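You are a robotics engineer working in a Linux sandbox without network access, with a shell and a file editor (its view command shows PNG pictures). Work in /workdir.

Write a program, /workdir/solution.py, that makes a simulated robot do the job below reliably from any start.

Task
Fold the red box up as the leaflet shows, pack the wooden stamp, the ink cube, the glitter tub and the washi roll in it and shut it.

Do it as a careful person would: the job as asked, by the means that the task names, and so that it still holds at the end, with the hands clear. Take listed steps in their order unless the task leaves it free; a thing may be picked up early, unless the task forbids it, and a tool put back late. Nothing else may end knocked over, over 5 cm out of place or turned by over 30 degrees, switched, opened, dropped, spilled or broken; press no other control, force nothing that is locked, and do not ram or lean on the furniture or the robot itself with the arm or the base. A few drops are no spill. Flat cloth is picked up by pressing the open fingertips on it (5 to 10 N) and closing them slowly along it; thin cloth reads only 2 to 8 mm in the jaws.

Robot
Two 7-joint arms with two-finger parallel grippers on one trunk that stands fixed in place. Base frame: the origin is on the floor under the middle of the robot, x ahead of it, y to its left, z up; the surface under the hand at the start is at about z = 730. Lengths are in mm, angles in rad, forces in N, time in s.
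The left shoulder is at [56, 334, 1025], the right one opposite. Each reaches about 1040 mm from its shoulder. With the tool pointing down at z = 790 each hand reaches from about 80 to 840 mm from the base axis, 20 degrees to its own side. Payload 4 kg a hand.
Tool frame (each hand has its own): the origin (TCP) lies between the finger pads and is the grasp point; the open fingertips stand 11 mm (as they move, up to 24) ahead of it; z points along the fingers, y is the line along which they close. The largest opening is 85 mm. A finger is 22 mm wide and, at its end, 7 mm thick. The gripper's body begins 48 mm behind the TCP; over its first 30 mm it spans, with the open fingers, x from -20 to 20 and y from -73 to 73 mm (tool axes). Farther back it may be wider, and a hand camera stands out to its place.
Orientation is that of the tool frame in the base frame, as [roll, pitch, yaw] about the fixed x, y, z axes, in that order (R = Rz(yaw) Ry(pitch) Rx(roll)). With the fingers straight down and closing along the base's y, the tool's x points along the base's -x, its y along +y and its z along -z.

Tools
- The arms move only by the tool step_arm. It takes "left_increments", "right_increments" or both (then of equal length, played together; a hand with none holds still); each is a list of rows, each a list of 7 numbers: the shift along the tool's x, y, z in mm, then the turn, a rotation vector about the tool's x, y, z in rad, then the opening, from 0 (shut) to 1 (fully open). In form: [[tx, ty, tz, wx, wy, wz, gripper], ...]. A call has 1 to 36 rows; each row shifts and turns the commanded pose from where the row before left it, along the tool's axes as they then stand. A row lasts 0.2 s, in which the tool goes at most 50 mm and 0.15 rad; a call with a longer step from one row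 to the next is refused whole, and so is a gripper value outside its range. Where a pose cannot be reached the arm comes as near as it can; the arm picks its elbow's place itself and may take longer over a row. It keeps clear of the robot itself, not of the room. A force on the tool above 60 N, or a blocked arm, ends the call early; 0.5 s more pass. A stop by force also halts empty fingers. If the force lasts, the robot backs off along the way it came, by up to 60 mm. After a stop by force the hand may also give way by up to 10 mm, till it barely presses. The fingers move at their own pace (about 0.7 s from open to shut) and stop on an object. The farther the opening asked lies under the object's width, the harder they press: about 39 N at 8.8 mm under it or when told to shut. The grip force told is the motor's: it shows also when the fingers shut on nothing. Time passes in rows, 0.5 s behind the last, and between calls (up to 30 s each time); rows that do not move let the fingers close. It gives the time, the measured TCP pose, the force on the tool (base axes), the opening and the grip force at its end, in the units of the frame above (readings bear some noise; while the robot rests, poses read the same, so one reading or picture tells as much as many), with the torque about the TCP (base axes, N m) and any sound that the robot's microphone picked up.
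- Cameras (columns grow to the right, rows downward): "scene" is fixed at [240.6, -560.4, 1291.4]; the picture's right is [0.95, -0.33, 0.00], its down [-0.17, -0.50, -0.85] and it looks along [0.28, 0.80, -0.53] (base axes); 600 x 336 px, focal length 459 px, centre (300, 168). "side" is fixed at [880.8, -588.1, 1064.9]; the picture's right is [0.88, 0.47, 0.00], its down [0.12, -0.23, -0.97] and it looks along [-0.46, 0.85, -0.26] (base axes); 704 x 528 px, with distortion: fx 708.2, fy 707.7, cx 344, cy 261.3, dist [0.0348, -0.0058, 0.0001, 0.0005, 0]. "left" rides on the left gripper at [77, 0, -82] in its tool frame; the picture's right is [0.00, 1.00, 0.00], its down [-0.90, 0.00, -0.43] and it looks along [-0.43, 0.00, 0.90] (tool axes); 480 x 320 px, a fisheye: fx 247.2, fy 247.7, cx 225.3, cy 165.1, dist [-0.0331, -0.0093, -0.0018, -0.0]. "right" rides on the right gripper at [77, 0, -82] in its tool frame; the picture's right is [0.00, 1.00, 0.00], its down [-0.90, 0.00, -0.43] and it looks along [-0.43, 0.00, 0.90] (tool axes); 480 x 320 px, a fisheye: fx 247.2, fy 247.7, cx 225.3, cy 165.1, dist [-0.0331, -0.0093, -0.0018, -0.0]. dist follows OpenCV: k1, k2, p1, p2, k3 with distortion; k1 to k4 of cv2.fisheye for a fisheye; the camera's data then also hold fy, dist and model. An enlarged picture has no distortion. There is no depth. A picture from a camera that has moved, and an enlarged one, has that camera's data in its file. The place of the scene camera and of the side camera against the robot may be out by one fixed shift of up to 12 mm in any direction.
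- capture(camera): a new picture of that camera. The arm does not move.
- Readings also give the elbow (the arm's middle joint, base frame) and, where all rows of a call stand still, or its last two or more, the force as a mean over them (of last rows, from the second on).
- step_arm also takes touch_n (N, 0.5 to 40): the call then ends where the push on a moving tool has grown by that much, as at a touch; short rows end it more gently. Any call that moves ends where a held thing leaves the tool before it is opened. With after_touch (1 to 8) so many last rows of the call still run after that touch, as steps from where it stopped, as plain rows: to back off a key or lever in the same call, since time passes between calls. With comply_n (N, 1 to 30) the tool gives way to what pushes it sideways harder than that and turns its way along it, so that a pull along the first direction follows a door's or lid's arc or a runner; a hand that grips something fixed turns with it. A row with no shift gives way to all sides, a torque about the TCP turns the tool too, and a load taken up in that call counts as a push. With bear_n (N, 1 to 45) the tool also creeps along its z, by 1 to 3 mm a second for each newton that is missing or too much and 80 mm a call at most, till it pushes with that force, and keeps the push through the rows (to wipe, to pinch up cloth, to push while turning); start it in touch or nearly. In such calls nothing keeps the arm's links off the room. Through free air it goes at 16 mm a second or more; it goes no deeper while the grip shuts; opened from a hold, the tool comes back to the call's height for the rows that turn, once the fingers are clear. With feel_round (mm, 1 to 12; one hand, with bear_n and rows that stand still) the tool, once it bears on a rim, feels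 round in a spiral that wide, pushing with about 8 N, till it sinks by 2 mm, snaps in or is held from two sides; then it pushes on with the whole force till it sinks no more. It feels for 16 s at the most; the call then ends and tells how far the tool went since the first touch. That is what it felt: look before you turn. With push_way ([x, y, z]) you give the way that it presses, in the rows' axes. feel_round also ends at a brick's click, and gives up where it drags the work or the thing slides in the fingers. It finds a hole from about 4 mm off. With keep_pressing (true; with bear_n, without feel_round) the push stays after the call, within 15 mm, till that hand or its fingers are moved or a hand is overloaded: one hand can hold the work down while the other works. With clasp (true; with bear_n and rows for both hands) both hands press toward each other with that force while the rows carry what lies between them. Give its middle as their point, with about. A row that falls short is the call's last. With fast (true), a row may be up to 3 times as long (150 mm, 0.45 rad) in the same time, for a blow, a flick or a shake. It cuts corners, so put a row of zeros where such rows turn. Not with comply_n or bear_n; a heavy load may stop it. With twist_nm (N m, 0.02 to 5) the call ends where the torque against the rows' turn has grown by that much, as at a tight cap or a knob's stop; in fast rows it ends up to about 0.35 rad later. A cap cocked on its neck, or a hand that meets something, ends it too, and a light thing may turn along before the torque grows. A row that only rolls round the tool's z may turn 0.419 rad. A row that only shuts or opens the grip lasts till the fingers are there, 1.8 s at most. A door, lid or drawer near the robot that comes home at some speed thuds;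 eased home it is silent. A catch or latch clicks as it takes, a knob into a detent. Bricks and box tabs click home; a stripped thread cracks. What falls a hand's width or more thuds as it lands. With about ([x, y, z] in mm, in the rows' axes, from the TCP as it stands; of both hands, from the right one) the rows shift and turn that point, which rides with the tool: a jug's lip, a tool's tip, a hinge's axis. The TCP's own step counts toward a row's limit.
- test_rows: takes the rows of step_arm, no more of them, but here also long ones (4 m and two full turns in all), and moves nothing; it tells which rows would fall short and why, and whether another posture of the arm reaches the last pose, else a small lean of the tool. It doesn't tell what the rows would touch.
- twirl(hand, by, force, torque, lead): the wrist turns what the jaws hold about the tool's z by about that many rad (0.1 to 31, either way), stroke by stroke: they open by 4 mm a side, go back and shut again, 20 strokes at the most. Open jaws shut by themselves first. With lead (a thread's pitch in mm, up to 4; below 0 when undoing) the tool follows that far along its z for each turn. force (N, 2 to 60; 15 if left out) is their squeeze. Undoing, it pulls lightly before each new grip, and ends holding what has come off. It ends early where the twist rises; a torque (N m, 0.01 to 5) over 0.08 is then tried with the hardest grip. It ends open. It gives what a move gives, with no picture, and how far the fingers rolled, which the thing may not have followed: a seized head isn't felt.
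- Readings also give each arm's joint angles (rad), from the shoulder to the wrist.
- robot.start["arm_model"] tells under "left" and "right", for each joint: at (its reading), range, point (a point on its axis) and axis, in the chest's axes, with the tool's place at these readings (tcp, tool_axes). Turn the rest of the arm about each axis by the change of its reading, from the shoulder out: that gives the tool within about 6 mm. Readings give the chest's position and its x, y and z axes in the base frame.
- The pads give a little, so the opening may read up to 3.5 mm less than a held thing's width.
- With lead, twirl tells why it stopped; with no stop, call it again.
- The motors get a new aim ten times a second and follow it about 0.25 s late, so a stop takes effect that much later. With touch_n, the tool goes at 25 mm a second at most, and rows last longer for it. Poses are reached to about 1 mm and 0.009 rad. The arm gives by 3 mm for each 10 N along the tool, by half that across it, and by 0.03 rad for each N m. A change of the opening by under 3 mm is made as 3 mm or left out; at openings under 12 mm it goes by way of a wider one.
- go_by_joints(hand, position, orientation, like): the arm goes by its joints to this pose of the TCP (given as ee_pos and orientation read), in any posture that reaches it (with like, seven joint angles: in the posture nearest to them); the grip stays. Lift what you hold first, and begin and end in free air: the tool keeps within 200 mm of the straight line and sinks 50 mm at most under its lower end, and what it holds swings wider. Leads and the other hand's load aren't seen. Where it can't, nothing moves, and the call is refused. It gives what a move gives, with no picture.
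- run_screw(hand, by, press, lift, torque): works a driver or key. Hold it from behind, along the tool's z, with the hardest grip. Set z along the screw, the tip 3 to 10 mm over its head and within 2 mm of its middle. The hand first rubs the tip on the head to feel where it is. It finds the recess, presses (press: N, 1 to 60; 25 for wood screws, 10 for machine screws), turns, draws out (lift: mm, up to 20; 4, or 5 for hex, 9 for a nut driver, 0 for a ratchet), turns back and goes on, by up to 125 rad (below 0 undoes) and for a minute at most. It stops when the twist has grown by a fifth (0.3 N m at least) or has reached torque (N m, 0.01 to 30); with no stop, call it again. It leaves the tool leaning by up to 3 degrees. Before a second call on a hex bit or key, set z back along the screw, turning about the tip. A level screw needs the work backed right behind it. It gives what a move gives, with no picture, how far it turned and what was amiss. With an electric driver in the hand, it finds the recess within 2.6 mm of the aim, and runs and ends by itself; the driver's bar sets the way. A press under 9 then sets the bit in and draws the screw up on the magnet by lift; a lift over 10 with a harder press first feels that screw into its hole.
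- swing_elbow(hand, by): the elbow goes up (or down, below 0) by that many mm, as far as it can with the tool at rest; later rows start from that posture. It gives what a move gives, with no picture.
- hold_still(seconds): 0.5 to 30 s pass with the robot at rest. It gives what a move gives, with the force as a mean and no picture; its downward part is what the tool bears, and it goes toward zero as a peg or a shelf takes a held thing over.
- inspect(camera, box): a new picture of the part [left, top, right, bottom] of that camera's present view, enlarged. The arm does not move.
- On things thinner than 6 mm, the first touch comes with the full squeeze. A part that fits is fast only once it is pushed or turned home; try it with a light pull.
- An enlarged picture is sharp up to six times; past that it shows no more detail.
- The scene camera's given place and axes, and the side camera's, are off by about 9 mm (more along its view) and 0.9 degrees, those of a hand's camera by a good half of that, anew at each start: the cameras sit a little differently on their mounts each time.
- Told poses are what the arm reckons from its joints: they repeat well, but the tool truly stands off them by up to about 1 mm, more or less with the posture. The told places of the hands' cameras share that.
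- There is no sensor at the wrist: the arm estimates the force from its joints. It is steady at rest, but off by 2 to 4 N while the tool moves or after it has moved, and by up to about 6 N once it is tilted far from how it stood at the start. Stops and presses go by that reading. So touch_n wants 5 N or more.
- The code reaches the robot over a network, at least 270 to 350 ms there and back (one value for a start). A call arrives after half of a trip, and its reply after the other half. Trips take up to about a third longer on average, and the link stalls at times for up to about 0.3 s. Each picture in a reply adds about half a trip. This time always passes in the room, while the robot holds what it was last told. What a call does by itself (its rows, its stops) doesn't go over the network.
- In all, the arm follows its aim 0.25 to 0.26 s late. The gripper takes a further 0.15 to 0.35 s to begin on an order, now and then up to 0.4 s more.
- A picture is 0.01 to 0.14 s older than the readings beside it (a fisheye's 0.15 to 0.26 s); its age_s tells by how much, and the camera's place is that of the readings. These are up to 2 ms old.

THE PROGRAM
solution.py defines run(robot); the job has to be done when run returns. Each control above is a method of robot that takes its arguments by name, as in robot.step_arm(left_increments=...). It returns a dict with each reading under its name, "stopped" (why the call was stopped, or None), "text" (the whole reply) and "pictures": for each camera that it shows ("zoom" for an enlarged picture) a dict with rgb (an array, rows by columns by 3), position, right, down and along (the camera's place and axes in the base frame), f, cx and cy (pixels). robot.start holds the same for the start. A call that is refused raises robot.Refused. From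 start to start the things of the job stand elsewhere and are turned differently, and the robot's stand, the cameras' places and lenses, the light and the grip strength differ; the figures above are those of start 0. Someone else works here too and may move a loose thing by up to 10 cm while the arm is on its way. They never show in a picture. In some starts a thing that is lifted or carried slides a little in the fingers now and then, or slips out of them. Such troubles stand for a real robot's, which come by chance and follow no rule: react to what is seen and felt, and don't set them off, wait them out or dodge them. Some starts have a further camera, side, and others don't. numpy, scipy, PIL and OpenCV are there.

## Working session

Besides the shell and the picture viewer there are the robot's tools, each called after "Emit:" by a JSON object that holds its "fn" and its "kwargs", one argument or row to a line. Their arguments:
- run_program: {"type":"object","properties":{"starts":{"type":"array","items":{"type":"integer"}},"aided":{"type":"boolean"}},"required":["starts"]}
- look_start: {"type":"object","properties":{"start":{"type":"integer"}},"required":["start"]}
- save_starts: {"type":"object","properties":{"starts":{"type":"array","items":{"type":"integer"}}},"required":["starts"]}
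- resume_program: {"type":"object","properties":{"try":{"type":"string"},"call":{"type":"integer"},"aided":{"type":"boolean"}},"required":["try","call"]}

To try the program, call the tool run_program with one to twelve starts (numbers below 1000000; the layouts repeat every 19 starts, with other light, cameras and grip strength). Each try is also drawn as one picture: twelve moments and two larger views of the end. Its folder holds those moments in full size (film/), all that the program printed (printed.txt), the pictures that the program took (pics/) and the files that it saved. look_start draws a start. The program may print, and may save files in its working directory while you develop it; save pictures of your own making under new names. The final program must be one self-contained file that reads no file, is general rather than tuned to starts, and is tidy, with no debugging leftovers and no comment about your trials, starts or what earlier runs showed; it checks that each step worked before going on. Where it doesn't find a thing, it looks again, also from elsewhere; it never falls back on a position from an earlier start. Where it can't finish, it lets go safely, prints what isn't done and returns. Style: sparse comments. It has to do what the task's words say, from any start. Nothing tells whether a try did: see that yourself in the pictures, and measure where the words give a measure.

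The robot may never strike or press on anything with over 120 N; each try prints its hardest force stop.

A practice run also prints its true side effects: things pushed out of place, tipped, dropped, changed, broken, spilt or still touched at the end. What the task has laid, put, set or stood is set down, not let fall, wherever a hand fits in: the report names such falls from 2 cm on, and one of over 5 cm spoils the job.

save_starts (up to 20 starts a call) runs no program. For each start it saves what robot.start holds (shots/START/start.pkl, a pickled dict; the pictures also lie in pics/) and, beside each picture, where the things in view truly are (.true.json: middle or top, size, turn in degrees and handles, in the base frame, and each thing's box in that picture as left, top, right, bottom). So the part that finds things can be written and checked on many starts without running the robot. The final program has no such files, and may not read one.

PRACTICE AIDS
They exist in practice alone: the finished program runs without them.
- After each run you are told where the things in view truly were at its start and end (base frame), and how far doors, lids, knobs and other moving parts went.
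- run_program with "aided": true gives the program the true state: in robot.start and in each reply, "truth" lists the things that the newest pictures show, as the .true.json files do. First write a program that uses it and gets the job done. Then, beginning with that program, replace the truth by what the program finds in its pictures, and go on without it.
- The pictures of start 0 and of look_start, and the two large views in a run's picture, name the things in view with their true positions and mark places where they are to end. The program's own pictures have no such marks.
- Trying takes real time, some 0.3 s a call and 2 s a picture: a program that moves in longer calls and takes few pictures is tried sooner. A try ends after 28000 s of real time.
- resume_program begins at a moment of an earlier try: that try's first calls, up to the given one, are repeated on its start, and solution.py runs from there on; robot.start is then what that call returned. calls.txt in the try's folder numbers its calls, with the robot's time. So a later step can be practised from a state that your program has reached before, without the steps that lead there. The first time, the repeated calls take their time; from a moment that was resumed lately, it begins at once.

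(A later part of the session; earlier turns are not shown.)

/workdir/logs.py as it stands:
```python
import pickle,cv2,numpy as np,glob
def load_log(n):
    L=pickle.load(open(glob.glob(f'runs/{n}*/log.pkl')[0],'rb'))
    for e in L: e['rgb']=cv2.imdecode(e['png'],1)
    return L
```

```bash
cd /workdir && cat src/c_job.py
```

```text
# ---------------------------------------------------------------- the job

FRONT, BACK = HANDS
AWAY, TOWARD, ACROSS = (-1, 0), (1, 0), (0, -1)
POSTURES = {
    'far': [0.03, 0.67, -0.75, 1.5, 0.47, 1.17, -0.85],
    'near': [0.06, 0.49, -0.7, 1.75, 0.36, 1.03, 2.25],
    'fork': [0.05, 0.7, 0.3, 1.98, -1.13, 1.12, 1.06],
    'lid': [0.6, 0.6, 0.7, 1.75, -0.7, 1.0, 0.2],
    'middle': [0.4, 0.65, 0.1, 1.7, -0.3, 0.9, 0.1],
    'brace': [0.3, 0.7, 0.0, 1.7, -0.3, 0.9, -1.6],
}
CAMERA = {FRONT: AWAY, BACK: TOWARD}
FINGER_ROOM = [(155, 0), (-155, 0), (140, 215), (-140, 215), (-45, -220), (-45, -270), (0, 330)]
FOOTPRINT = [(-3, 130, 124), (-140, 83, 35), (195, 115, 48), (200, 76, 91)]
SLOTS = [(33, 32), (-33, 32), (33, -27), (-33, -27)]


def drag_path(start, goal, direct):
    """Poses of the blank, turned about its middle on the way, or at a pivot nearer to the robot."""
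    a, b = start.at(0, 55, 0), goal.at(0, 55, 0)
    turn = wrap(goal.yaw - start.yaw)
    pivot = b - vec(min(60, abs(turn)), 0, 0)
    keys = [(a, 0), (b, 1)] if direct else [(a, 0), (pivot, 0), (pivot, 1), (b, 1)]
    path = [start]
    for (p, s), (q, t) in zip(keys, keys[1:]):
        n = int(np.linalg.norm(q - p) / 20 + abs(turn * (t - s)) / 6) + 1
        for k in np.arange(1, n + 1) / n:
            yaw = start.yaw + turn * (s + (t - s) * k)
            path.append(Frame(*(p + (q - p) * k - Frame(0, 0, yaw).way(0, 55, 0))[:2], yaw))
    return path


def drag_leg(path, hand, y, side, nearest):
    """Places and bearings of a hand that presses on the blank, as far along the path as it can go."""
    leg, first = [], path[0].at(0, y, 0)
    for before, frame in zip(path[:1] + path, path):
        turned, p = frame.yaw - path[0].yaw, frame.at(0, y, 0)
        # Friction turns the blank only about a point far from the fingers, and they slip as it does.
        if abs(turned) > 45 or np.linalg.norm(p - before.at(0, y, 0)) < 2.6 * abs(frame.yaw - before.yaw):
            break
        p, bearing = first + 1.06 * (p - first), path[0].yaw + side + 1.3 * turned
        camera = p + 100 * vec(cos(bearing), sin(bearing), 0)
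        if (stretch(hand, p) > 685 or p[0] < nearest or camera[0] > 705 or camera[1] > 430
                or not 12 < twist_of(hand, p, bearing) < 330):
            break
        leg.append((p, bearing))
    return leg


def drag_plan(start, goal, nearest):
    """The whole path, and the hand and leg that go farthest along it."""
    for direct in (True, False) if abs(wrap(goal.yaw - start.yaw)) < 60 else (False,):
        path, plans = drag_path(start, goal, direct), []
        for hand, y, side in itertools.product(HANDS, (272, -147, 0), (90, -90, 70, 110, -70, -110)):
            leg = drag_leg(path, hand, y, side, nearest)
            plans.append((len(leg) - 0.5 * (y == 0) - 0.6 * (abs(side) != 90), -stretch(hand, start.at(0, y, 0)), hand, leg))
        hand, leg = max(plans, key=lambda plan: plan[:2])[2:]
        if len(leg) >= min(len(path), 5):
            break
    if len(leg) < 2:
        raise Trouble('the blank lies out of reach')
    return path, hand, leg


def gap_to_blank(frame, points):
    p = frame.local(points)[..., :2]
    return np.min([np.linalg.norm(np.maximum(abs(p - [0, y]) - half, 0), axis=-1) for y, *half in FOOTPRINT], axis=0)


def room(path, points):
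    """Distance of points from all that the blank sweeps and from where the fingers will work."""
    gaps = [gap_to_blank(frame, points) for frame in path] + [gap_to_blank(path[-1], points) - 14]
    gaps += [np.linalg.norm(path[-1].local(points)[..., :2] - spot, axis=-1) - 24 for spot in FINGER_ROOM]
    return np.min(gaps, axis=0)


class Job:
    def __init__(self, robot):
        self.rig, self.eyes = Rig(robot), Eyes(robot)
        self.box = self.bench = self.nearest = None
        self.folds = dict.fromkeys(PANELS, 0.0)
        self.things, self.packed = {}, {}

    # ------------------------------------------------------------ looking

    def locate(self, *hands):
        views = [self.eyes.snap(h) for h in hands or HANDS]
        self.box = self.eyes.track(views, self.box, self.folds)
        return views

    def rest(self, hand):
        tip = vec(380, SIDE[hand] * 330, TABLE + 260)
        if np.linalg.norm(self.rig.goal[hand][0] - tip) > 5:
            self.rig.rise(hand, 200)
            self.rig.station(hand, tip, 20)

    def survey(self):
        rig = self.rig
        for h, y in zip(HANDS, (250, -170)):
            rig.rise(h, 200)
            rig.station(h, vec(530, y, TABLE + 260), 30)
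        views = [self.eyes.snap(h) for h in HANDS]
        self.things.update(self.eyes.things(views))
        return views

    def find_all(self):
        views = self.eyes.first + self.survey()
        self.things = {**self.eyes.things(views), **self.things}
        self.box = self.eyes.find_blank(views)
        self.bench = Frame(np.clip(self.box.x - 5, 460, 500), -45, 180)
        self.nearest = self.box.at(0, 55, 0)[0] - 110

    # ------------------------------------------------------------ loose things

    def grasp_for(self, name, hand, near=None):
        """Twist, lean and width of the grasp that is in reach and leaves the fingers most room."""
        thing, (a, b, _) = self.things[name], KINDS[name]
        if name in ROUND:
            choices = [(twist, a) for twist in range(15, 350, 15)]
        else:
            choices = [(twist_of(hand, thing.origin, thing.yaw + 90 * k), (b, a)[k % 2]) for k in range(4)]
        beyond, rated = max(0, stretch(hand, thing.origin) - 690), []
        for twist, width in choices:
            twist = np.clip(twist, 8, 348)
            bearing = heading(hand, thing.origin, twist)
            lean = np.clip(beyond / 6.2 / (cos(twist) + 1e-6), -18, 18) * (abs(cos(twist)) > 0.3)
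            fingers = [Frame(thing.x, thing.y, bearing).at(0, s * (width / 2 + 20), 0) for s in (1, -1)]
            gaps = [np.linalg.norm(f - t.origin) - 42 for n, t in self.things.items() if n != name for f in fingers]
            ahead = thing.x + max(50 * abs(sin(bearing)), 70 * cos(bearing))
            cost = (0.05 * abs(twist - 45) + abs(lean) + 5 * (beyond - 6.2 * lean * cos(twist))
                    + 5 * max(0, 8 - min(gaps, default=8)) + 0.7 * max(0, ahead - max(690, thing.x))
                    + (0 if near is None else 2 * abs(twist - near)))
            rated.append((cost, twist, lean, width))
        return min(rated)[1:]

    def pick(self, name, hand):
        rig = self.rig
        self.rest(HANDS[hand == 'left'])
        rig.rise(hand, 200)
        twist, lean, width = self.grasp_for(name, hand)
        spot = self.things[name].origin
        start = spot + (vec(56, SIDE[hand] * 334, TABLE) - spot) * max(0, 1 - 600 / stretch(hand, spot))
        rig.station(hand, start + UP * 200, twist)

        def above(height):
            spot = self.things[name].origin
            turn = upright(heading(hand, spot, twist), lean)
            return spot + UP * 8 - turn.apply([0, 0, height]), turn, min(85, width + 28)
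        for height in (90, 35):
            rig.move({hand: [above(height)]})
            self.things.update(self.eyes.things([self.eyes.snap(hand)]))
            twist, lean, width = self.grasp_for(name, hand, twist)
        rig.move({hand: [above(28), above(0)]}, step=10)
        rig.go(hand, above(0)[0], opening=width - 5)
        rig.wait(0.5)
        self.note('gripped', name[:3], hand[0], twist, lean, width, rig.width(hand), rig.reply[hand + '_grip_force'])  #DEV
        rig.laden = True
        rig.by(hand, UP * 35, step=10)
        return twist, lean

    def set_down(self, hand, spot, play):
        rig = self.rig
        rig.go(hand, spot + UP * 16, step=12)
        rig.go(hand, spot + UP * 6, step=3)
        self.note('down', rig.width(hand), rig.give(hand))  #DEV
        rig.laden = False
        rig.go(hand, rig.tip(hand), opening=min(85, rig.width(hand) + play))
        rig.wait(0.5)
        rig.by(hand, rig.goal[hand][1].apply([0, 0, -25]), step=8)
        rig.by(hand, rig.goal[hand][1].apply([0, 0, -85]))

    def parking_for(self, name, path):
        thing = self.things[name].origin
        grid = np.stack(np.meshgrid(np.arange(self.bench.x - 70, 661, 15), np.arange(-520, 361, 15), TABLE), -1)
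        grid = grid.reshape(-1, 3)
        for other, t in self.things.items():
            if other != name:
                grid = grid[np.linalg.norm(grid - t.origin, axis=1) > 85]
        options = [(np.linalg.norm(p - thing) + 3 * max(0, max(stretch(h, p), stretch(h, thing)) - 670), h, p)
                   for h in HANDS for p in grid[room(path, grid) > 50] if max(stretch(h, p) + 90, stretch(h, thing)) < 780]
        # With no room on the left, the left hand puts it where the right hand can take it on.
        options += [(1000 + np.linalg.norm(p - self.box.at(0, 190, 0)), 'left', p)
                    for p in grid if max(stretch(h, p) for h in HANDS) < 660 < stretch('right', thing)]
        if not options:
            raise Trouble(f'there is no free place for the {name}')
        return min(options, key=lambda option: option[0])[1:]

    def clear_way(self):
        for _ in range(10):
            path = drag_plan(self.box, self.bench, self.nearest)[0]
            names = [n for n, t in self.things.items() if room(path, t.origin) < np.mean(KINDS[n][:2]) / 2 + 9]
            if not names:
                return
            name = min(names, key=lambda n: self.things[n].y)
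            hand, spot = self.parking_for(name, path)
            self.note('park', name, hand, self.things[name].origin, spot)  #DEV
            twist, lean = self.pick(name, hand)
            level = np.clip(twist, 25, 335)
            self.rig.carry(hand, [spot + UP * 43], (twist, level), lean)
            self.set_down(hand, spot, 24)
            self.things[name] = Frame(*spot[:2], heading(hand, spot, level))
            self.things.update(self.eyes.things([self.eyes.snap(hand)]))
        raise Trouble('the table could not be cleared')

    def pack(self):
        rig = self.rig
        for name, slot in zip(sorted(KINDS, key=lambda n: self.things[n].y), SLOTS):
            hand = min(HANDS, key=lambda h: stretch(h, self.things[name].origin))
            twist, lean = self.pick(name, hand)
            box = self.box
            here, stops = box.local(rig.tip(hand)), []
            if here[1] > 80:
                stops = [box.at(min(here[0], -180), here[1], 43), box.at(-180, 40, 43)]
                here = vec(-180, 40)
            stops += [box.at(*np.clip(here[:2], -135, 135), 72), box.at(*slot, 72)]
            across = min((twist_of(hand, stops[-1], box.yaw + a) for a in (90, 270)), key=lambda t: abs(t - twist))
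            rig.carry(hand, stops, (twist, across), lean)
            self.locate(hand)
            self.set_down(hand, self.box.at(*slot, CARD), 10)
            self.packed[name] = self.things.pop(name)
            self.locate(hand)

    # ------------------------------------------------------------ laying the blank

    def drag(self):
        rig = self.rig
        path, hand, leg = drag_plan(self.box, self.bench, self.nearest)
        self.rest(HANDS[hand == 'left'])
        rig.rise(hand, 200)
        spot, bearing = leg[0]
        rig.station(hand, spot + UP * 200, twist_of(hand, spot, bearing))
        rig.go(hand, spot + UP * 130, opening=85)
        seen = self.box
        self.locate()
        if np.linalg.norm(self.box.origin - seen.origin) > 8 or abs(wrap(self.box.yaw - seen.yaw)) > 2:
            return
        end = path[len(leg) - 1]
        self.note('drag', hand[0], seen.local(spot)[1], wrap(bearing - seen.yaw), vec(end.x, end.y, end.yaw))  #DEV
        leg.append((leg[-1][0] + 4 * unit(leg[-1][0] - leg[-2][0]), leg[-1][1]))
        rig.move({hand: [(spot + UP * z, upright(bearing), 85) for z in (40, 8)]}, step=20)
        rig.go(hand, spot - UP * 7, step=4)
        rig.move({hand: [(p - UP * 7, upright(b), 85) for p, b in leg]}, step=14)
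        rig.ease(hand, 185)
        self.box = end
        self.locate()

    def lay_blank(self):
        for tries in range(16):
            self.clear_way()
            slack = 1 + tries / 10
            if (np.linalg.norm(self.box.origin - self.bench.origin) < 10 * slack
                    and abs(wrap(self.box.yaw - self.bench.yaw)) < 2.5 * slack):
                return
            self.drag()
        raise Trouble('the blank could not be laid straight')

    def calibrate(self):
        rig, views = self.rig, []
        for twists in ((310, 310), (215, 195), (45, 45)):
            for h, y, twist in zip(HANDS, (-90, 200), twists):
                rig.rise(h, 200)
                rig.station(h, self.box.at(0, y, 200), twist)
            views += [self.eyes.snap(h) for h in HANDS]
        rig.swing(FRONT, self.box.at(-60, -100, 180), self.box.tool(AWAY), POSTURES['far'])
        rig.swing(BACK, self.box.at(80, 120, 180), self.box.tool(TOWARD), POSTURES['near'])
        rig.move({FRONT: [(self.box.at(-60, -60, 120), self.box.tool(AWAY), 0)],
                  BACK: [(self.box.at(148, 100, 120), self.box.tool(TOWARD), 0)]})
        views += [self.eyes.snap(h) for h in HANDS]
        self.box = self.eyes.calibrate(views, self.box, self.folds)

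    # ------------------------------------------------------------ folding

    def pry(self, hand, edge, out, turn, length, angle):
        """Lifts a flat panel by its cut edge; returns the hinge as felt.

        One corner of the fingers raises the edge by friction, then the other corner rolls in under it.
        """
        rig = self.rig
        half, wide = (11, 7.5) if out[0] else (7.5, 11)
        for squeeze in (8, 10, 7, 12):
            rim, way = self.box.at(*edge, 0), self.box.way(*out, 0)
            along = self.box.way(0, SIDE[hand], 0) if out[0] else self.box.way(-1, 0, 0)

            def pose(point, a=0):
                under = np.interp(a, [3, 11], [0, 2.4])
                roll = np.arcsin(under / wide) * np.interp(a, [40, 65], [1, 0])
                yaw = np.radians(np.interp(a, [11, 15, 40, 65], [7, -4, -4, 0]))
                lean = np.radians(np.interp(a, [15, 27, 40, 65], [0, 10, 10, 0]))
                tilt = (Rot.from_rotvec(np.cross(way, along) * yaw) * Rot.from_rotvec(np.cross(UP, way) * lean)
                        * Rot.from_rotvec(np.cross(along, UP) * roll))
                return point + tilt.apply(way * half - UP * under), tilt * turn, 0
            start = rim + way * 10
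            rig.move({hand: [pose(start + UP * 60), pose(start + UP * 5)]})
            depth = squeeze + 1
            rig.move({hand: [pose(start - UP), pose(rim - UP - way * depth)]}, step=5)
            for _ in range(3):
                missing = squeeze - rig.give(hand) @ way
                if missing < 0.7:
                    break
                depth += max(2, missing * 1.4)
                rig.move({hand: [pose(rim - UP - way * depth)]}, step=4)
            hinge = rim + way * (rig.give(hand) @ way - depth - 1 - length)
            radius = length - squeeze

            def arc(angles):
                rig.move({hand: [pose(hinge + way * radius * cos(a)
                                      + UP * (radius * sin(a) + np.interp(a, [0, 15, 90], [-1, 1, 2])), a)
                                 for a in angles]})
            arc([2, 4, 6, 8, 10, 11.5, 13, 15, 18, 21, 24])
            self.note('pry', (hinge - rim) @ way + length, rig.give(hand) @ way)  #DEV
            self.peek()  #DEV
            if rig.give(hand) @ way > 2.5:
                arc(np.linspace(30, angle, int(angle / 6) - 4))
                return hinge
            rig.by(hand, way * 20 + UP * 5)
            rig.by(hand, UP * 60)
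            self.locate()
        raise Trouble('a panel could not be lifted')

    def crease(self, hand, edge, out, turn, length, angle, leaning=None):
        """Folds a panel past upright, since the card springs back."""
        rig = self.rig
        half, wide = (11, 11) if out[0] else (7.5, 13)
        centre = self.pry(hand, edge, out, turn, length, 85)
        way, scale = self.box.way(*out, 0), length / 48
        centre = centre + way * half
        rig.move({hand: [(centre + scale * r * (way * cos(a) + UP * sin(a)), turn, 0)
                         for a, r in ((70, 42), (55, 43), (40, 46), (30, 58))]})
        turn = turn if leaning is None else leaning

        def pushing(a):
            if a < 90:
                shift = way * (wide - half + length * cos(a)) + UP * max(3, length * sin(a) - 10)
            else:
                shift = way * (length - 10) * cos(a) + UP * (1.3 + (length - 10) * sin(a))
            return centre + shift, turn, 0
        rig.move({hand: [(centre + way * (length + 14) + UP * 8 * scale, turn, 0)]
                  + [pushing(a) for a in np.linspace(25, angle, 14)]})
        self.peek()  #DEV
        rig.wait(10)
        rig.move({hand: [pushing(a) for a in np.linspace(angle, 55, 9)] + [(centre + way * 35 + UP * 90, turn, 0)]})

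    def fold_sides(self):
        rig = self.rig
        for s, (worker, holder) in ((1, (BACK, FRONT)), (-1, (FRONT, BACK))):
            box = self.box
            turn, leaning = box.tool(CAMERA[worker]), box.tool(CAMERA[holder], -s * 12)
            rig.move({worker: [(box.at(s * 148, 0, 90), turn, 0)], holder: [(box.at(-s * 38, 0, 90), leaning, 0)]})
            self.locate()
            rig.press(holder, self.box.at(-s * 37, 0, 0), leaning, 19)
            self.crease(worker, (s * 129.5, 0), (s, 0), turn, 48, 146)
            rig.ease(holder, 60)
            self.folds['side', s] = 84
            self.locate()

    def fold_ears(self):
        rig = self.rig
        rig.move({FRONT: [(self.box.at(-60, -100, 120), rig.goal[FRONT][1], 0)],
                  BACK: [(self.box.at(100, 110, 120), rig.goal[BACK][1], 0)]})
        for end, (worker, holder), angle in ((1, (BACK, FRONT), 153), (-1, (FRONT, BACK), 150)):
            turn, leaning = self.box.tool(CAMERA[worker], 0, end * 8), self.box.tool(CAMERA[holder], 0, -end * 20)
            rig.move({worker: [(self.box.at(100, end * 110, 90), turn, 0)],
                      holder: [(self.box.at(0, -end * 28, 90), leaning, 0)]})
            rig.press(holder, self.box.at(0, -end * 28, 0), leaning, 14)
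            self.locate()
            for s in (1, -1):
                def pushing(a, z=14):
                    gap = 1.3 + 12 * abs(cos(a)) + 12 * abs(sin(a))
                    return self.box.at(s * (86 - 38 * sin(a) + gap * cos(a)),
                                       end * (68 + 38 * cos(a) + gap * sin(a)), z), turn, 0
                rig.move({worker: [pushing(-15, 90)] + [pushing(a) for a in np.r_[-15:70:7, 70:angle:7j]]})
                self.peek()  #DEV
                rig.wait(10)
                rig.move({worker: [pushing(a) for a in np.linspace(angle, 45, 8)] + [pushing(45, 90)]})
                self.folds['back ear' if end > 0 else 'front ear', s] = 88
                self.locate()
            rig.ease(holder, 60)

    def fold_front(self):
        """Stands the front wall up, rolls the inner wall over the ears and clicks its tabs home."""
        rig, box, x = self.rig, self.box, -45
        turn, leaning = box.tool(AWAY), box.tool(TOWARD, 0, 24)
        rig.move({FRONT: [(box.at(0, -186, 90), turn, 0)], BACK: [(box.at(0, 42, 90), leaning, 0)]})
        self.locate()
        rig.press(BACK, self.box.at(0, 39, 0), leaning, 19)
        centre = self.pry(FRONT, (0, -172), (0, -1), turn, 49, 135)
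        rig.wait(1)
        way = self.box.way(0, -1, 0)
        rig.move({FRONT: [(centre + way * (7.5 + r * cos(a)) + UP * r * sin(a), turn, 0)
                          for a, r in ((120, 42), (100, 44), (80, 48), (60, 58), (50, 85))]})
        rig.go(FRONT, self.box.at(x, -170, 150), opening=32)
        self.folds.update({('wall top', 0): 35, ('inner wall', 0): 35})
        self.locate()
        box = self.box

        def fork(y, z, lean, opening=32):
            return box.at(x, y + cos(lean) * opening / 2, z + sin(lean) * opening / 2), box.tool(AWAY, 0, -lean), opening

        def arc(a):
            return fork(-71.5 - 44 * cos(a) - 1.3 * sin(a), max(6, 1.3 + 44 * sin(a) - 1.3 * cos(a)),
                        np.interp(a, [0, 50, 90], [45, 40, 15]))
        rig.swing(FRONT, *fork(-175, 130, 45)[:2], POSTURES['fork'])
        rig.move({FRONT: [fork(-178, 50, 45), fork(-178, 7, 45)]})
        rig.move({FRONT: [fork(-125, 6, 45)]}, step=10)
        self.peek()  #DEV
        rig.move({FRONT: [arc(a) for a in np.linspace(5, 90, 12)] + [fork(-72.3, 28, 0), fork(-72.3, 20, 0, 18)]}, step=6)
        self.peek()  #DEV
        rig.go(FRONT, box.at(x, -67, 20), turn, 0, step=4)
        rig.wait(1)
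        self.note('pinch', rig.width(FRONT), box.local(rig.tip(FRONT)), rig.clicks)  #DEV
        rig.ease(BACK, 60)
        box = self.box = Frame(*box.at(0, box.local(rig.tip(FRONT))[1] + 68.3, 0)[:2], box.yaw)
        rig.move({BACK: [(box.at(*p), leaning, 0) for p in ((40, 20, 80), (60, -68, 80), (60, -68, 62))]})
        rig.grip(FRONT, 14)
        rig.go(FRONT, box.at(x, -68, 9), step=5)
        rig.grip(FRONT, 9.5)
        rig.go(BACK, box.at(60, -66, 36), step=4)
        rig.grip(FRONT, 8)
        self.note('lock', rig.width(FRONT), rig.clicks)  #DEV
        rig.ease(BACK, 30)
        rig.by(BACK, box.way(0, 150, 40))
        rig.grip(FRONT, 35)
        rig.by(FRONT, UP * 140)
        rig.grip(FRONT, 0)
        self.folds.update({key: 89.5 for key in PANELS if key[0] in TRAY})
        self.locate()
        if rig.clicks < 2:
            raise Trouble('the tabs of the front wall did not click home')

    def fold_back(self):
        """Pins the back wall to the table and rocks the tray up against it."""
        rig, box = self.rig, self.box
        turn, leaning = box.tool(AWAY, 0, -15), box.tool(AWAY, 0, 40)
        rig.go(BACK, box.at(0, 230, 150))
        rig.swing(BACK, box.at(0, 140, 150), box.tool(AWAY, 0, 20), POSTURES['lid'])
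        rig.swing(FRONT, box.at(0, -95, 150), turn, POSTURES['middle'])
        self.locate()
        rig.go(BACK, self.box.at(0, 104, 70), leaning)
        rig.press(BACK, self.box.at(0, 104, 0), leaning, 22)
        self.locate()
        box = self.box

        def pushing(a, squeeze=6, z=12):
            y, u = squeeze - 144.3, z - 1.3
            return box.at(0, 71.5 + y * cos(a) + u * sin(a) - np.interp(a, [60, 90], [7.2, 3]),
                          u * cos(a) - y * sin(a) - 0.6), turn, 0
        rig.move({FRONT: [pushing(0, -12, 70), pushing(0, -12)]})
        rig.move({FRONT: [pushing(0)]}, step=5)
        rig.move({FRONT: [pushing(a) for a in np.r_[2.5:20:2.5, 20:89:17j]]}, step=8)
        self.peek()  #DEV
        rig.wait(2)
        rig.move({FRONT: [pushing(a) for a in np.linspace(89, 42, 10)] + [pushing(42, -8), pushing(42, -30)]}, step=10)
        rig.go(FRONT, box.at(0, -110, 190))
        rig.ease(BACK)
        rig.move({BACK: [(box.at(0, y, z), box.tool(AWAY, 0, lean), 0)
                         for y, z, lean in ((106, 25, 15), (112, 60, 5), (120, 90, 0))]}, step=12)
        rig.move({BACK: [(box.at(0, y, z), box.tool(AWAY), 0) for y, z in ((120, 200), (300, 200), (330, 130))]})
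        rig.go(FRONT, box.at(0, 60, 190))
        self.folds.update({('back wall', 0): 39, ('floor', 0): 39})
        self.locate()

    def fold_lid(self):
        rig = self.rig
        turn, leaning = self.box.tool(AWAY), self.box.tool(AWAY, 0, -30)
        rig.move({FRONT: [(self.box.at(0, 110, 150), leaning, 0), (self.box.at(0, 150, 80), leaning, 0)]})
        rig.go(FRONT, self.box.at(0, 165, 12), step=12)
        rig.press(FRONT, self.box.at(0, 165, 0), leaning, 22)
        for key, edge, out, angle, stays in ((('wing', 1), (114.5, 215), (1, 0), 157, 92),
                                             (('wing', -1), (-114.5, 215), (-1, 0), 157, 92),
                                             (('flap', 0), (0, 291), (0, 1), 123, 71)):
            across = (self.box.local(rig.tip(BACK))[0], edge[0] + 18 * out[0])
            rig.move({BACK: [(self.box.at(x, 270, 110), turn, 0) for x in across]})
            self.locate()
            self.crease(BACK, edge, out, turn, 38, angle, self.box.tool(AWAY, 0, 12 * out[1]))
            self.folds[key] = stays
        rig.go(BACK, self.box.at(0, 330, 120), turn)
        self.locate()
        box = self.box
        rig.ease(FRONT)
        rig.move({FRONT: [(box.at(0, 66 + 99 * cos(a), 6 + 99 * sin(a)), leaning, 0) for a in np.linspace(10, 85, 10)]
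                  + [(box.at(0, y, z), box.tool(AWAY, 0, lean), 0)
                     for y, z, lean in ((10, 90, -10), (0, 60, -5), (0, 6, 0))]}, step=8)
        rig.by(FRONT, UP * 150)
        self.folds['floor', 0] = 0
        self.locate()

    def shut_lid(self):
        """One hand braces the tray and tucks the flap in; the other brings the lid over."""
        rig = self.rig
        self.rest(FRONT)
        self.rest(BACK)
        rig.swing(BACK, self.box.at(0, 330, 220), self.box.tool(AWAY), POSTURES['lid'])
        rig.swing(FRONT, self.box.at(0, -78, 160), self.box.tool(ACROSS, 0, -8), POSTURES['brace'])
        rig.move({FRONT: [(self.box.at(0, -30, 140), self.box.tool(ACROSS, 0, -8), 50)],
                  BACK: [(self.box.at(0, 330, 120), self.box.tool(AWAY), 0)]})
        self.locate()
        box = self.box
        pushing, spanning = box.tool(AWAY, 0, 35), box.tool(AWAY, 0, 30)

        def edge(y, z, lean):
            return box.at(0, y - 11 * cos(lean), z - 11 * sin(lean)), box.tool(ACROSS, 0, -lean), 50

        def on_lid(a, r=72):
            return box.at(0, 71.5 - r * sin(a) + 9 * cos(a), 49.3 + r * cos(a) + 6 * sin(a)), pushing, 0

        def span(a, opening=85):
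            y = max(0, 71.5 - 77 * sin(a))
            z = 49.3 + ((71.5 - y) * cos(a) + 1.3) / sin(a)
            return box.at(0, y + opening / 2 * cos(30), z - opening / 2 * sin(30)), spanning, opening
        rig.move({FRONT: [edge(-67, 100, 18), edge(-67, 61, 18)]})
        rig.move({FRONT: [edge(-67, 42, 18)]}, step=5)
        rig.go(BACK, box.at(0, 310, 15), pushing)
        rig.move({BACK: [(box.at(0, *p), pushing, 0) for p in ((200, 20), (135, 15), (110, 25), (80, 35))]}, step=12)
        self.peek()  #DEV
        rig.move({BACK: [on_lid(10, 30), on_lid(20), on_lid(35), on_lid(48)]}, step=10)
        rig.move({BACK: [span(50, opening) for opening in np.linspace(14, 85, 12)] + [span(a) for a in (54, 58, 61)]})
        self.peek()  #DEV
        rig.move({FRONT: [edge(-67, 56, 18), edge(-85, 64, 14)]}, step=5)
        rig.move({BACK: [span(a) for a in (64, 66, 68)]})
        rig.move({FRONT: [edge(y, z, 12) for y, z in ((-76, 64), (-70, 59.5), (-64, 56.5), (-58, 55))]}, step=3)
        self.peek()  #DEV
        rig.move({BACK: [span(a) for a in (70, 72, 74, 76, 77)]})
        rig.move({FRONT: [edge(-64, 55, 12)], BACK: [span(78), span(81)]}, step=3)
        rig.move({FRONT: [edge(-100, 70, 12)]})
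        rig.by(BACK, box.way(0, 12, 5), step=5)
        rig.by(BACK, box.way(0, 10, 60))
        self.folds.update({('back wall', 0): 87, ('lid', 0): 83, ('flap', 0): 93})
        self.locate()
        box = self.box
        rig.move({BACK: [(box.at(0, -40, z), box.tool(AWAY, 0, 15), 0) for z in (130, 85)], FRONT: [edge(-170, 120, 0)]})
        rig.go(BACK, box.at(0, -44, 50), step=4)
        rig.wait(5)
        rig.ease(BACK, 100)
        rig.go(BACK, box.at(-40, 150, 170), box.tool(AWAY))
        self.folds.update({('lid', 0): 93, ('flap', 0): 86})
        self.locate()

    def work(self):
        for step in (self.find_all, self.lay_blank, self.calibrate, self.fold_sides, self.fold_ears, self.fold_front,
                     self.fold_back, self.fold_lid, self.pack, self.shut_lid):
            self.note('==', step.__name__)  #DEV
            step()


def run(robot):
    job = Job(robot)
    try:
        job.work()
    except (Trouble, robot.Refused) as trouble:
        print('Not done:', trouble)
    finally:  #DEV
        job.dump()  #DEV
```

View /workdir/v/m.png

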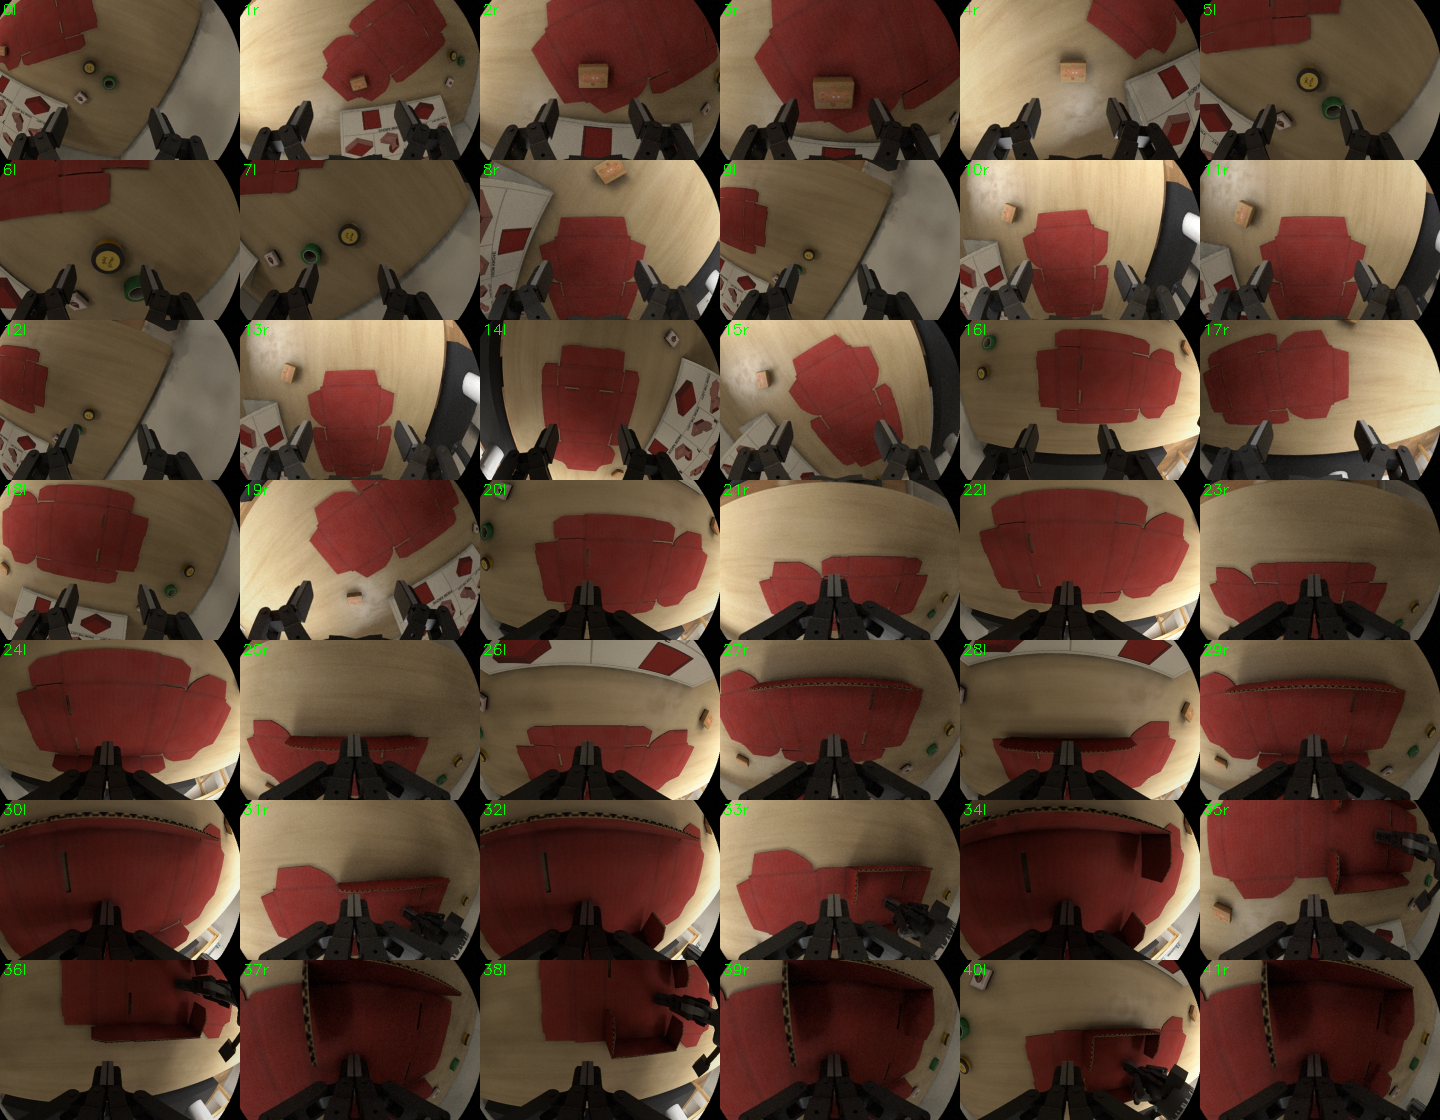

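View /workdir/v/m2.png

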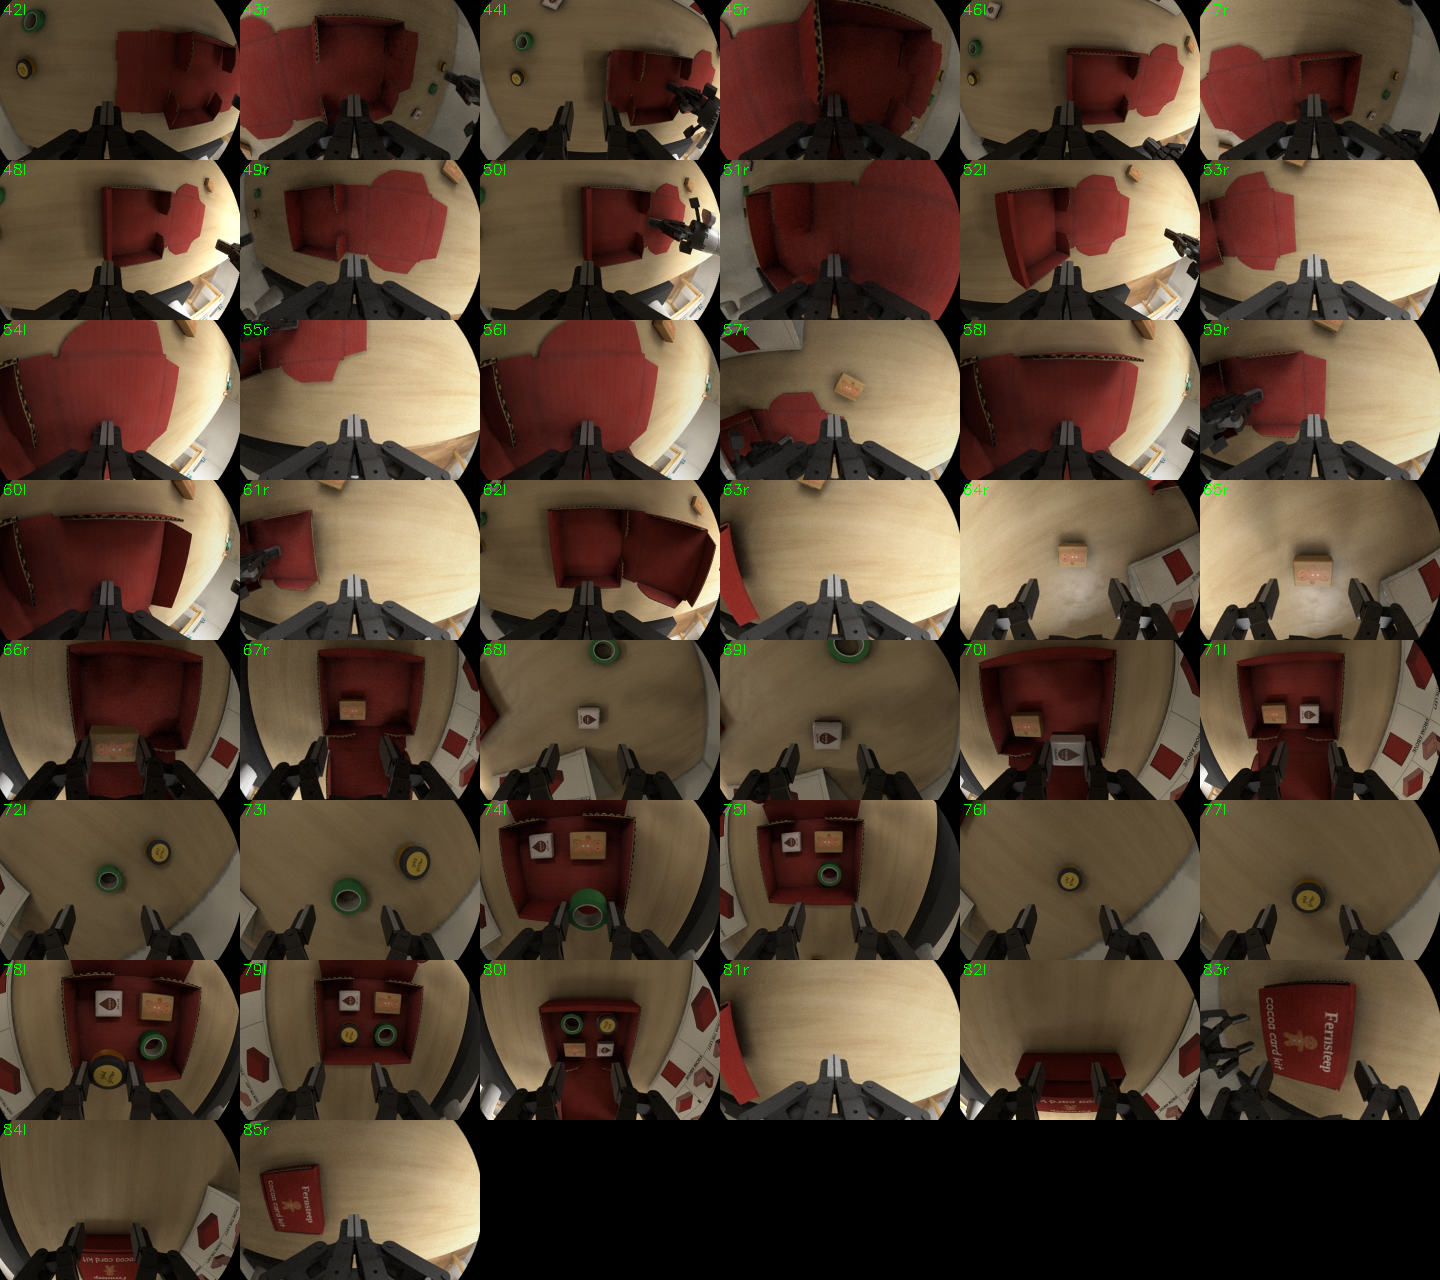

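```bash
cd /workdir && python -c "
from logs import *
L=load_log('044_start11')
e=L[30]
print({k:v for k,v in e['pic'].items()})
for n,t in e['truth'].items(): print(t)
print(e['folds'])
"; ls shots/0 shots/0/pics; cat dry.py | head -80
```

```text
{'position': array([579.7,  19.8, 832.8]), 'right': array([ 0.0082, -0.9385,  0.3451]), 'down': array([-0.9075,  0.1379,  0.3967]), 'along': array([-0.4199, -0.3164, -0.8506]), 'f': 247.2, 'cx': 225.3, 'cy': 165.1, 'fy': 247.7, 'dist': array([-0.0331, -0.0093, -0.0018, -0.    ]), 'model': 'fisheye', 'age_s': 0.226}
{'name': 'red box', 'centre': [505.0, -45.0, 731.0], 'size': [163.0, 143.0, 3.0], 'yaw': -179.0, 'tilt': 0, 'foot_top_z': [730.0, 733.0]}
{'name': 'wooden stamp', 'centre': [657.0, -339.0, 740.0], 'size': [36.0, 46.0, 21.0], 'yaw': 155.0, 'tilt': 0, 'foot_top_z': [730.0, 751.0]}
{'name': 'red box inside', 'top': [505.0, -46.0, 733.0], 'size': [136.0, 106.0], 'yaw': -179.0}
{'name': 'ink cube', 'centre': [694.0, 205.0, 739.0], 'size': [34.0, 34.0, 19.0], 'yaw': -29.0, 'tilt': 0, 'foot_top_z': [730.0, 749.0]}
{'name': 'glitter tub', 'centre': [523.0, 305.0, 741.0], 'size': [40.0, 40.0, 22.0], 'yaw': -156.0, 'tilt': 0, 'foot_top_z': [730.0, 752.0]}
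{'name': 'washi roll', 'centre': [609.0, 276.0, 740.0], 'size': [42.0, 42.0, 20.0], 'yaw': 50.0, 'tilt': 0, 'foot_top_z': [730.0, 750.0]}
{'name': 'red box front wall', 'centre': [503.0, 51.0, 732.0], 'moves': 'turns', 'axis': [1.0, 0.02, 0.0], 'pivot': [504.0, 27.0, 731.0], 'now': 0.0, 'shut_open': [90.0, 0.0]}
{'name': 'red box wall top', 'centre': [503.0, 78.0, 732.0], 'moves': 'turns', 'axis': [1.0, 0.02, 0.0], 'pivot': [503.0, 75.0, 732.0], 'now': -0.0, 'shut_open': [90.0, 0.0]}
{'name': 'red box right back ear', 'centre': [421.0, -141.0, 755.0], 'handles': [[422.0, -162.0, 751.0]], 'moves': 'turns', 'axis': [-0.12, 0.0, 0.99], 'pivot': [421.0, -114.0, 756.0], 'now': -0.6, 'shut_open': [90.0, 0.0]}
{'name': 'red box right side', 'centre': [420.0, -46.0, 755.0], 'moves': 'turns', 'axis': [-0.02, 1.0, 0.0], 'pivot': [423.0, -46.0, 731.0], 'now': 82.9, 'shut_open': [90.0, 0.0]}
{'name': 'red box left side', 'centre': [589.0, -43.0, 755.0], 'moves': 'turns', 'axis': [0.02, -1.0, 0.0], 'pivot': [586.0, -43.0, 731.0], 'now': 82.8, 'shut_open': [90.0, 0.0]}
{'name': 'red box right front ear', 'centre': [418.0, 51.0, 755.0], 'handles': [[418.0, 74.0, 751.0]], 'moves': 'turns', 'axis': [0.12, 0.0, -0.99], 'pivot': [419.0, 22.0, 756.0], 'now': -0.6, 'shut_open': [90.0, 0.0]}
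{'name': 'red box left front ear', 'centre': [588.0, 54.0, 755.0], 'handles': [[587.0, 77.0, 746.0]], 'moves': 'turns', 'axis': [0.12, 0.0, 0.99], 'pivot': [588.0, 25.0, 756.0], 'now': -0.8, 'shut_open': [90.0, 0.0]}
{'name': 'red box inner wall', 'centre': [502.0, 105.0, 732.0], 'handles': [[502.0, 121.0, 732.0]], 'moves': 'turns', 'axis': [1.0, 0.02, 0.0], 'pivot': [503.0, 82.0, 732.0], 'now': -0.0, 'shut_open': [90.0, 0.0]}
{'name': 'red box back wall', 'centre': [506.0, -140.0, 732.0], 'moves': 'turns', 'axis': [-1.0, -0.02, 0.0], 'pivot': [506.0, -116.0, 731.0], 'now': 0.0, 'shut_open': [90.0, 0.0]}
{'name': 'red box right lid wing', 'centre': [412.0, -235.0, 732.0], 'handles': [[399.0, -247.0, 732.0]], 'moves': 'turns', 'axis': [-0.02, 1.0, 0.0], 'pivot': [430.0, -232.0, 732.0], 'now': 0.0, 'shut_open': [90.0, 0.0]}
{('floor', 0): 0.0, ('front wall', 0): 0.0, ('wall top', 0): 0.0, ('inner wall', 0): 0.0, ('back wall', 0): 0.0, ('lid', 0): 0.0, ('flap', 0): 0.0, ('side', 1): 84, ('side', -1): 84, ('front ear', 1): 0.0, ('front ear', -1): 0.0, ('back ear', 1): 0.0, ('back ear', -1): 0.0, ('wing', 1): 0.0, ('wing', -1): 0.0}
shots/0:
pics
start.pkl

shots/0/pics:
000_left.json
000_left.png
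000_left.true.json
000_right.json
000_right.png
000_right.true.json
000_scene.json
000_scene.png
000_scene.true.json
000_side.json
000_side.png
000_side.true.json
import sys,json
from mock import *
src=open('solution.py').read();G={};exec(src,G)
class M(Mock):
    def __init__(s,k):
        super().__init__(k);s.T={}
        import glob
        for f in glob.glob(f'shots/{k}/pics/*.true.json'):
            d=json.load(open(f))
            for t in d if isinstance(d,list) else d['things']: s.T[t['name']]=t
        s.T.setdefault('washi roll',dict(name='washi roll',centre=[600,300,740],yaw=0));s.start['truth']=list(s.T.values())
E_=G['Eyes']
E_.snap=lambda s,h:{}
E_.track=E_.calibrate=lambda s,v,b,f:b
G['Job'].peek=lambda s:None;G['Job'].dump=lambda s:None
G['Rig'].give=lambda s,h:s.pg
def pry(f):
    def g(s,hand,edge,out,*a):
        s.rig.pg=s.box.way(*out,0)*7;tip=s.rig.tip;s.rig.tip=lambda h:tip(h)+s.box.way(*out,0)*9
        r=f(s,hand,edge,out,*a);del s.rig.tip;return r
    return g
G['Job'].pry=pry(G['Job'].pry);G['Rig'].pg=np.zeros(3);G['Rig'].clicks=property(lambda s:2,lambda s,v:None)
def note(s,*a):
    if a[0]=='==':
        t=r.st
        if s.step in SHOW and s.step!='find_all': print(f"  {s.step}: hand {t['hand']} arms {t['arm']:.0f} y {t['ymin']:.0f}..{t['ymax']:.0f} xmax {t['xmax']:.0f} lim {t['lim']:.2f} q6 {t['q6']:.2f} q4 {t['q4']:.2f} err {t['err']:.1f} t {r.t:.0f}")
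        r.reset();s.step=a[1]
        if a[1] not in DO+['end']: raise Skip
    elif a[0]=='park': print(' P',a[1][:3],a[2][0],end=',')
    elif a[0]=='drag': j.dragged=j.box;print(' d',a[1],*np.round(a[2:4]).astype(int),a[4][2].round().astype(int),end=',')
_ease=G['Rig'].ease
rng=np.random.default_rng(int(sys.argv[3]) if len(sys.argv)>3 else 0)
def track(s,v,b,f):
    if getattr(j,'dragged',None) is not None and b is not j.dragged:
        o=j.dragged;j.dragged=None;t=abs(b.yaw-o.yaw);d=np.linalg.norm(b.origin-o.origin)
        return G['Frame'](*(b.origin[:2]+rng.normal(size=2)*(3+.03*d+.15*t)+[3,0]),b.yaw+rng.normal()*(.6+.12*t))
    return b
E_.track=track
class Skip(Exception): pass
G['Job'].note=note
DO=SHOW=sys.argv[2].split(',') if len(sys.argv)>2 else ['find_all','lay_blank','calibrate','fold_sides','fold_ears','fold_front','fold_back','fold_lid','pack','shut_lid']
for k in eval(sys.argv[1]):
    print(k,end=' ');r=M(k);j=G['Job'](r)
    try:
        for n in DO: j.note('==',n);getattr(j,n)()
    except G['Trouble'] as e: print('TROUBLE',e)
    j.note('==','end')
```

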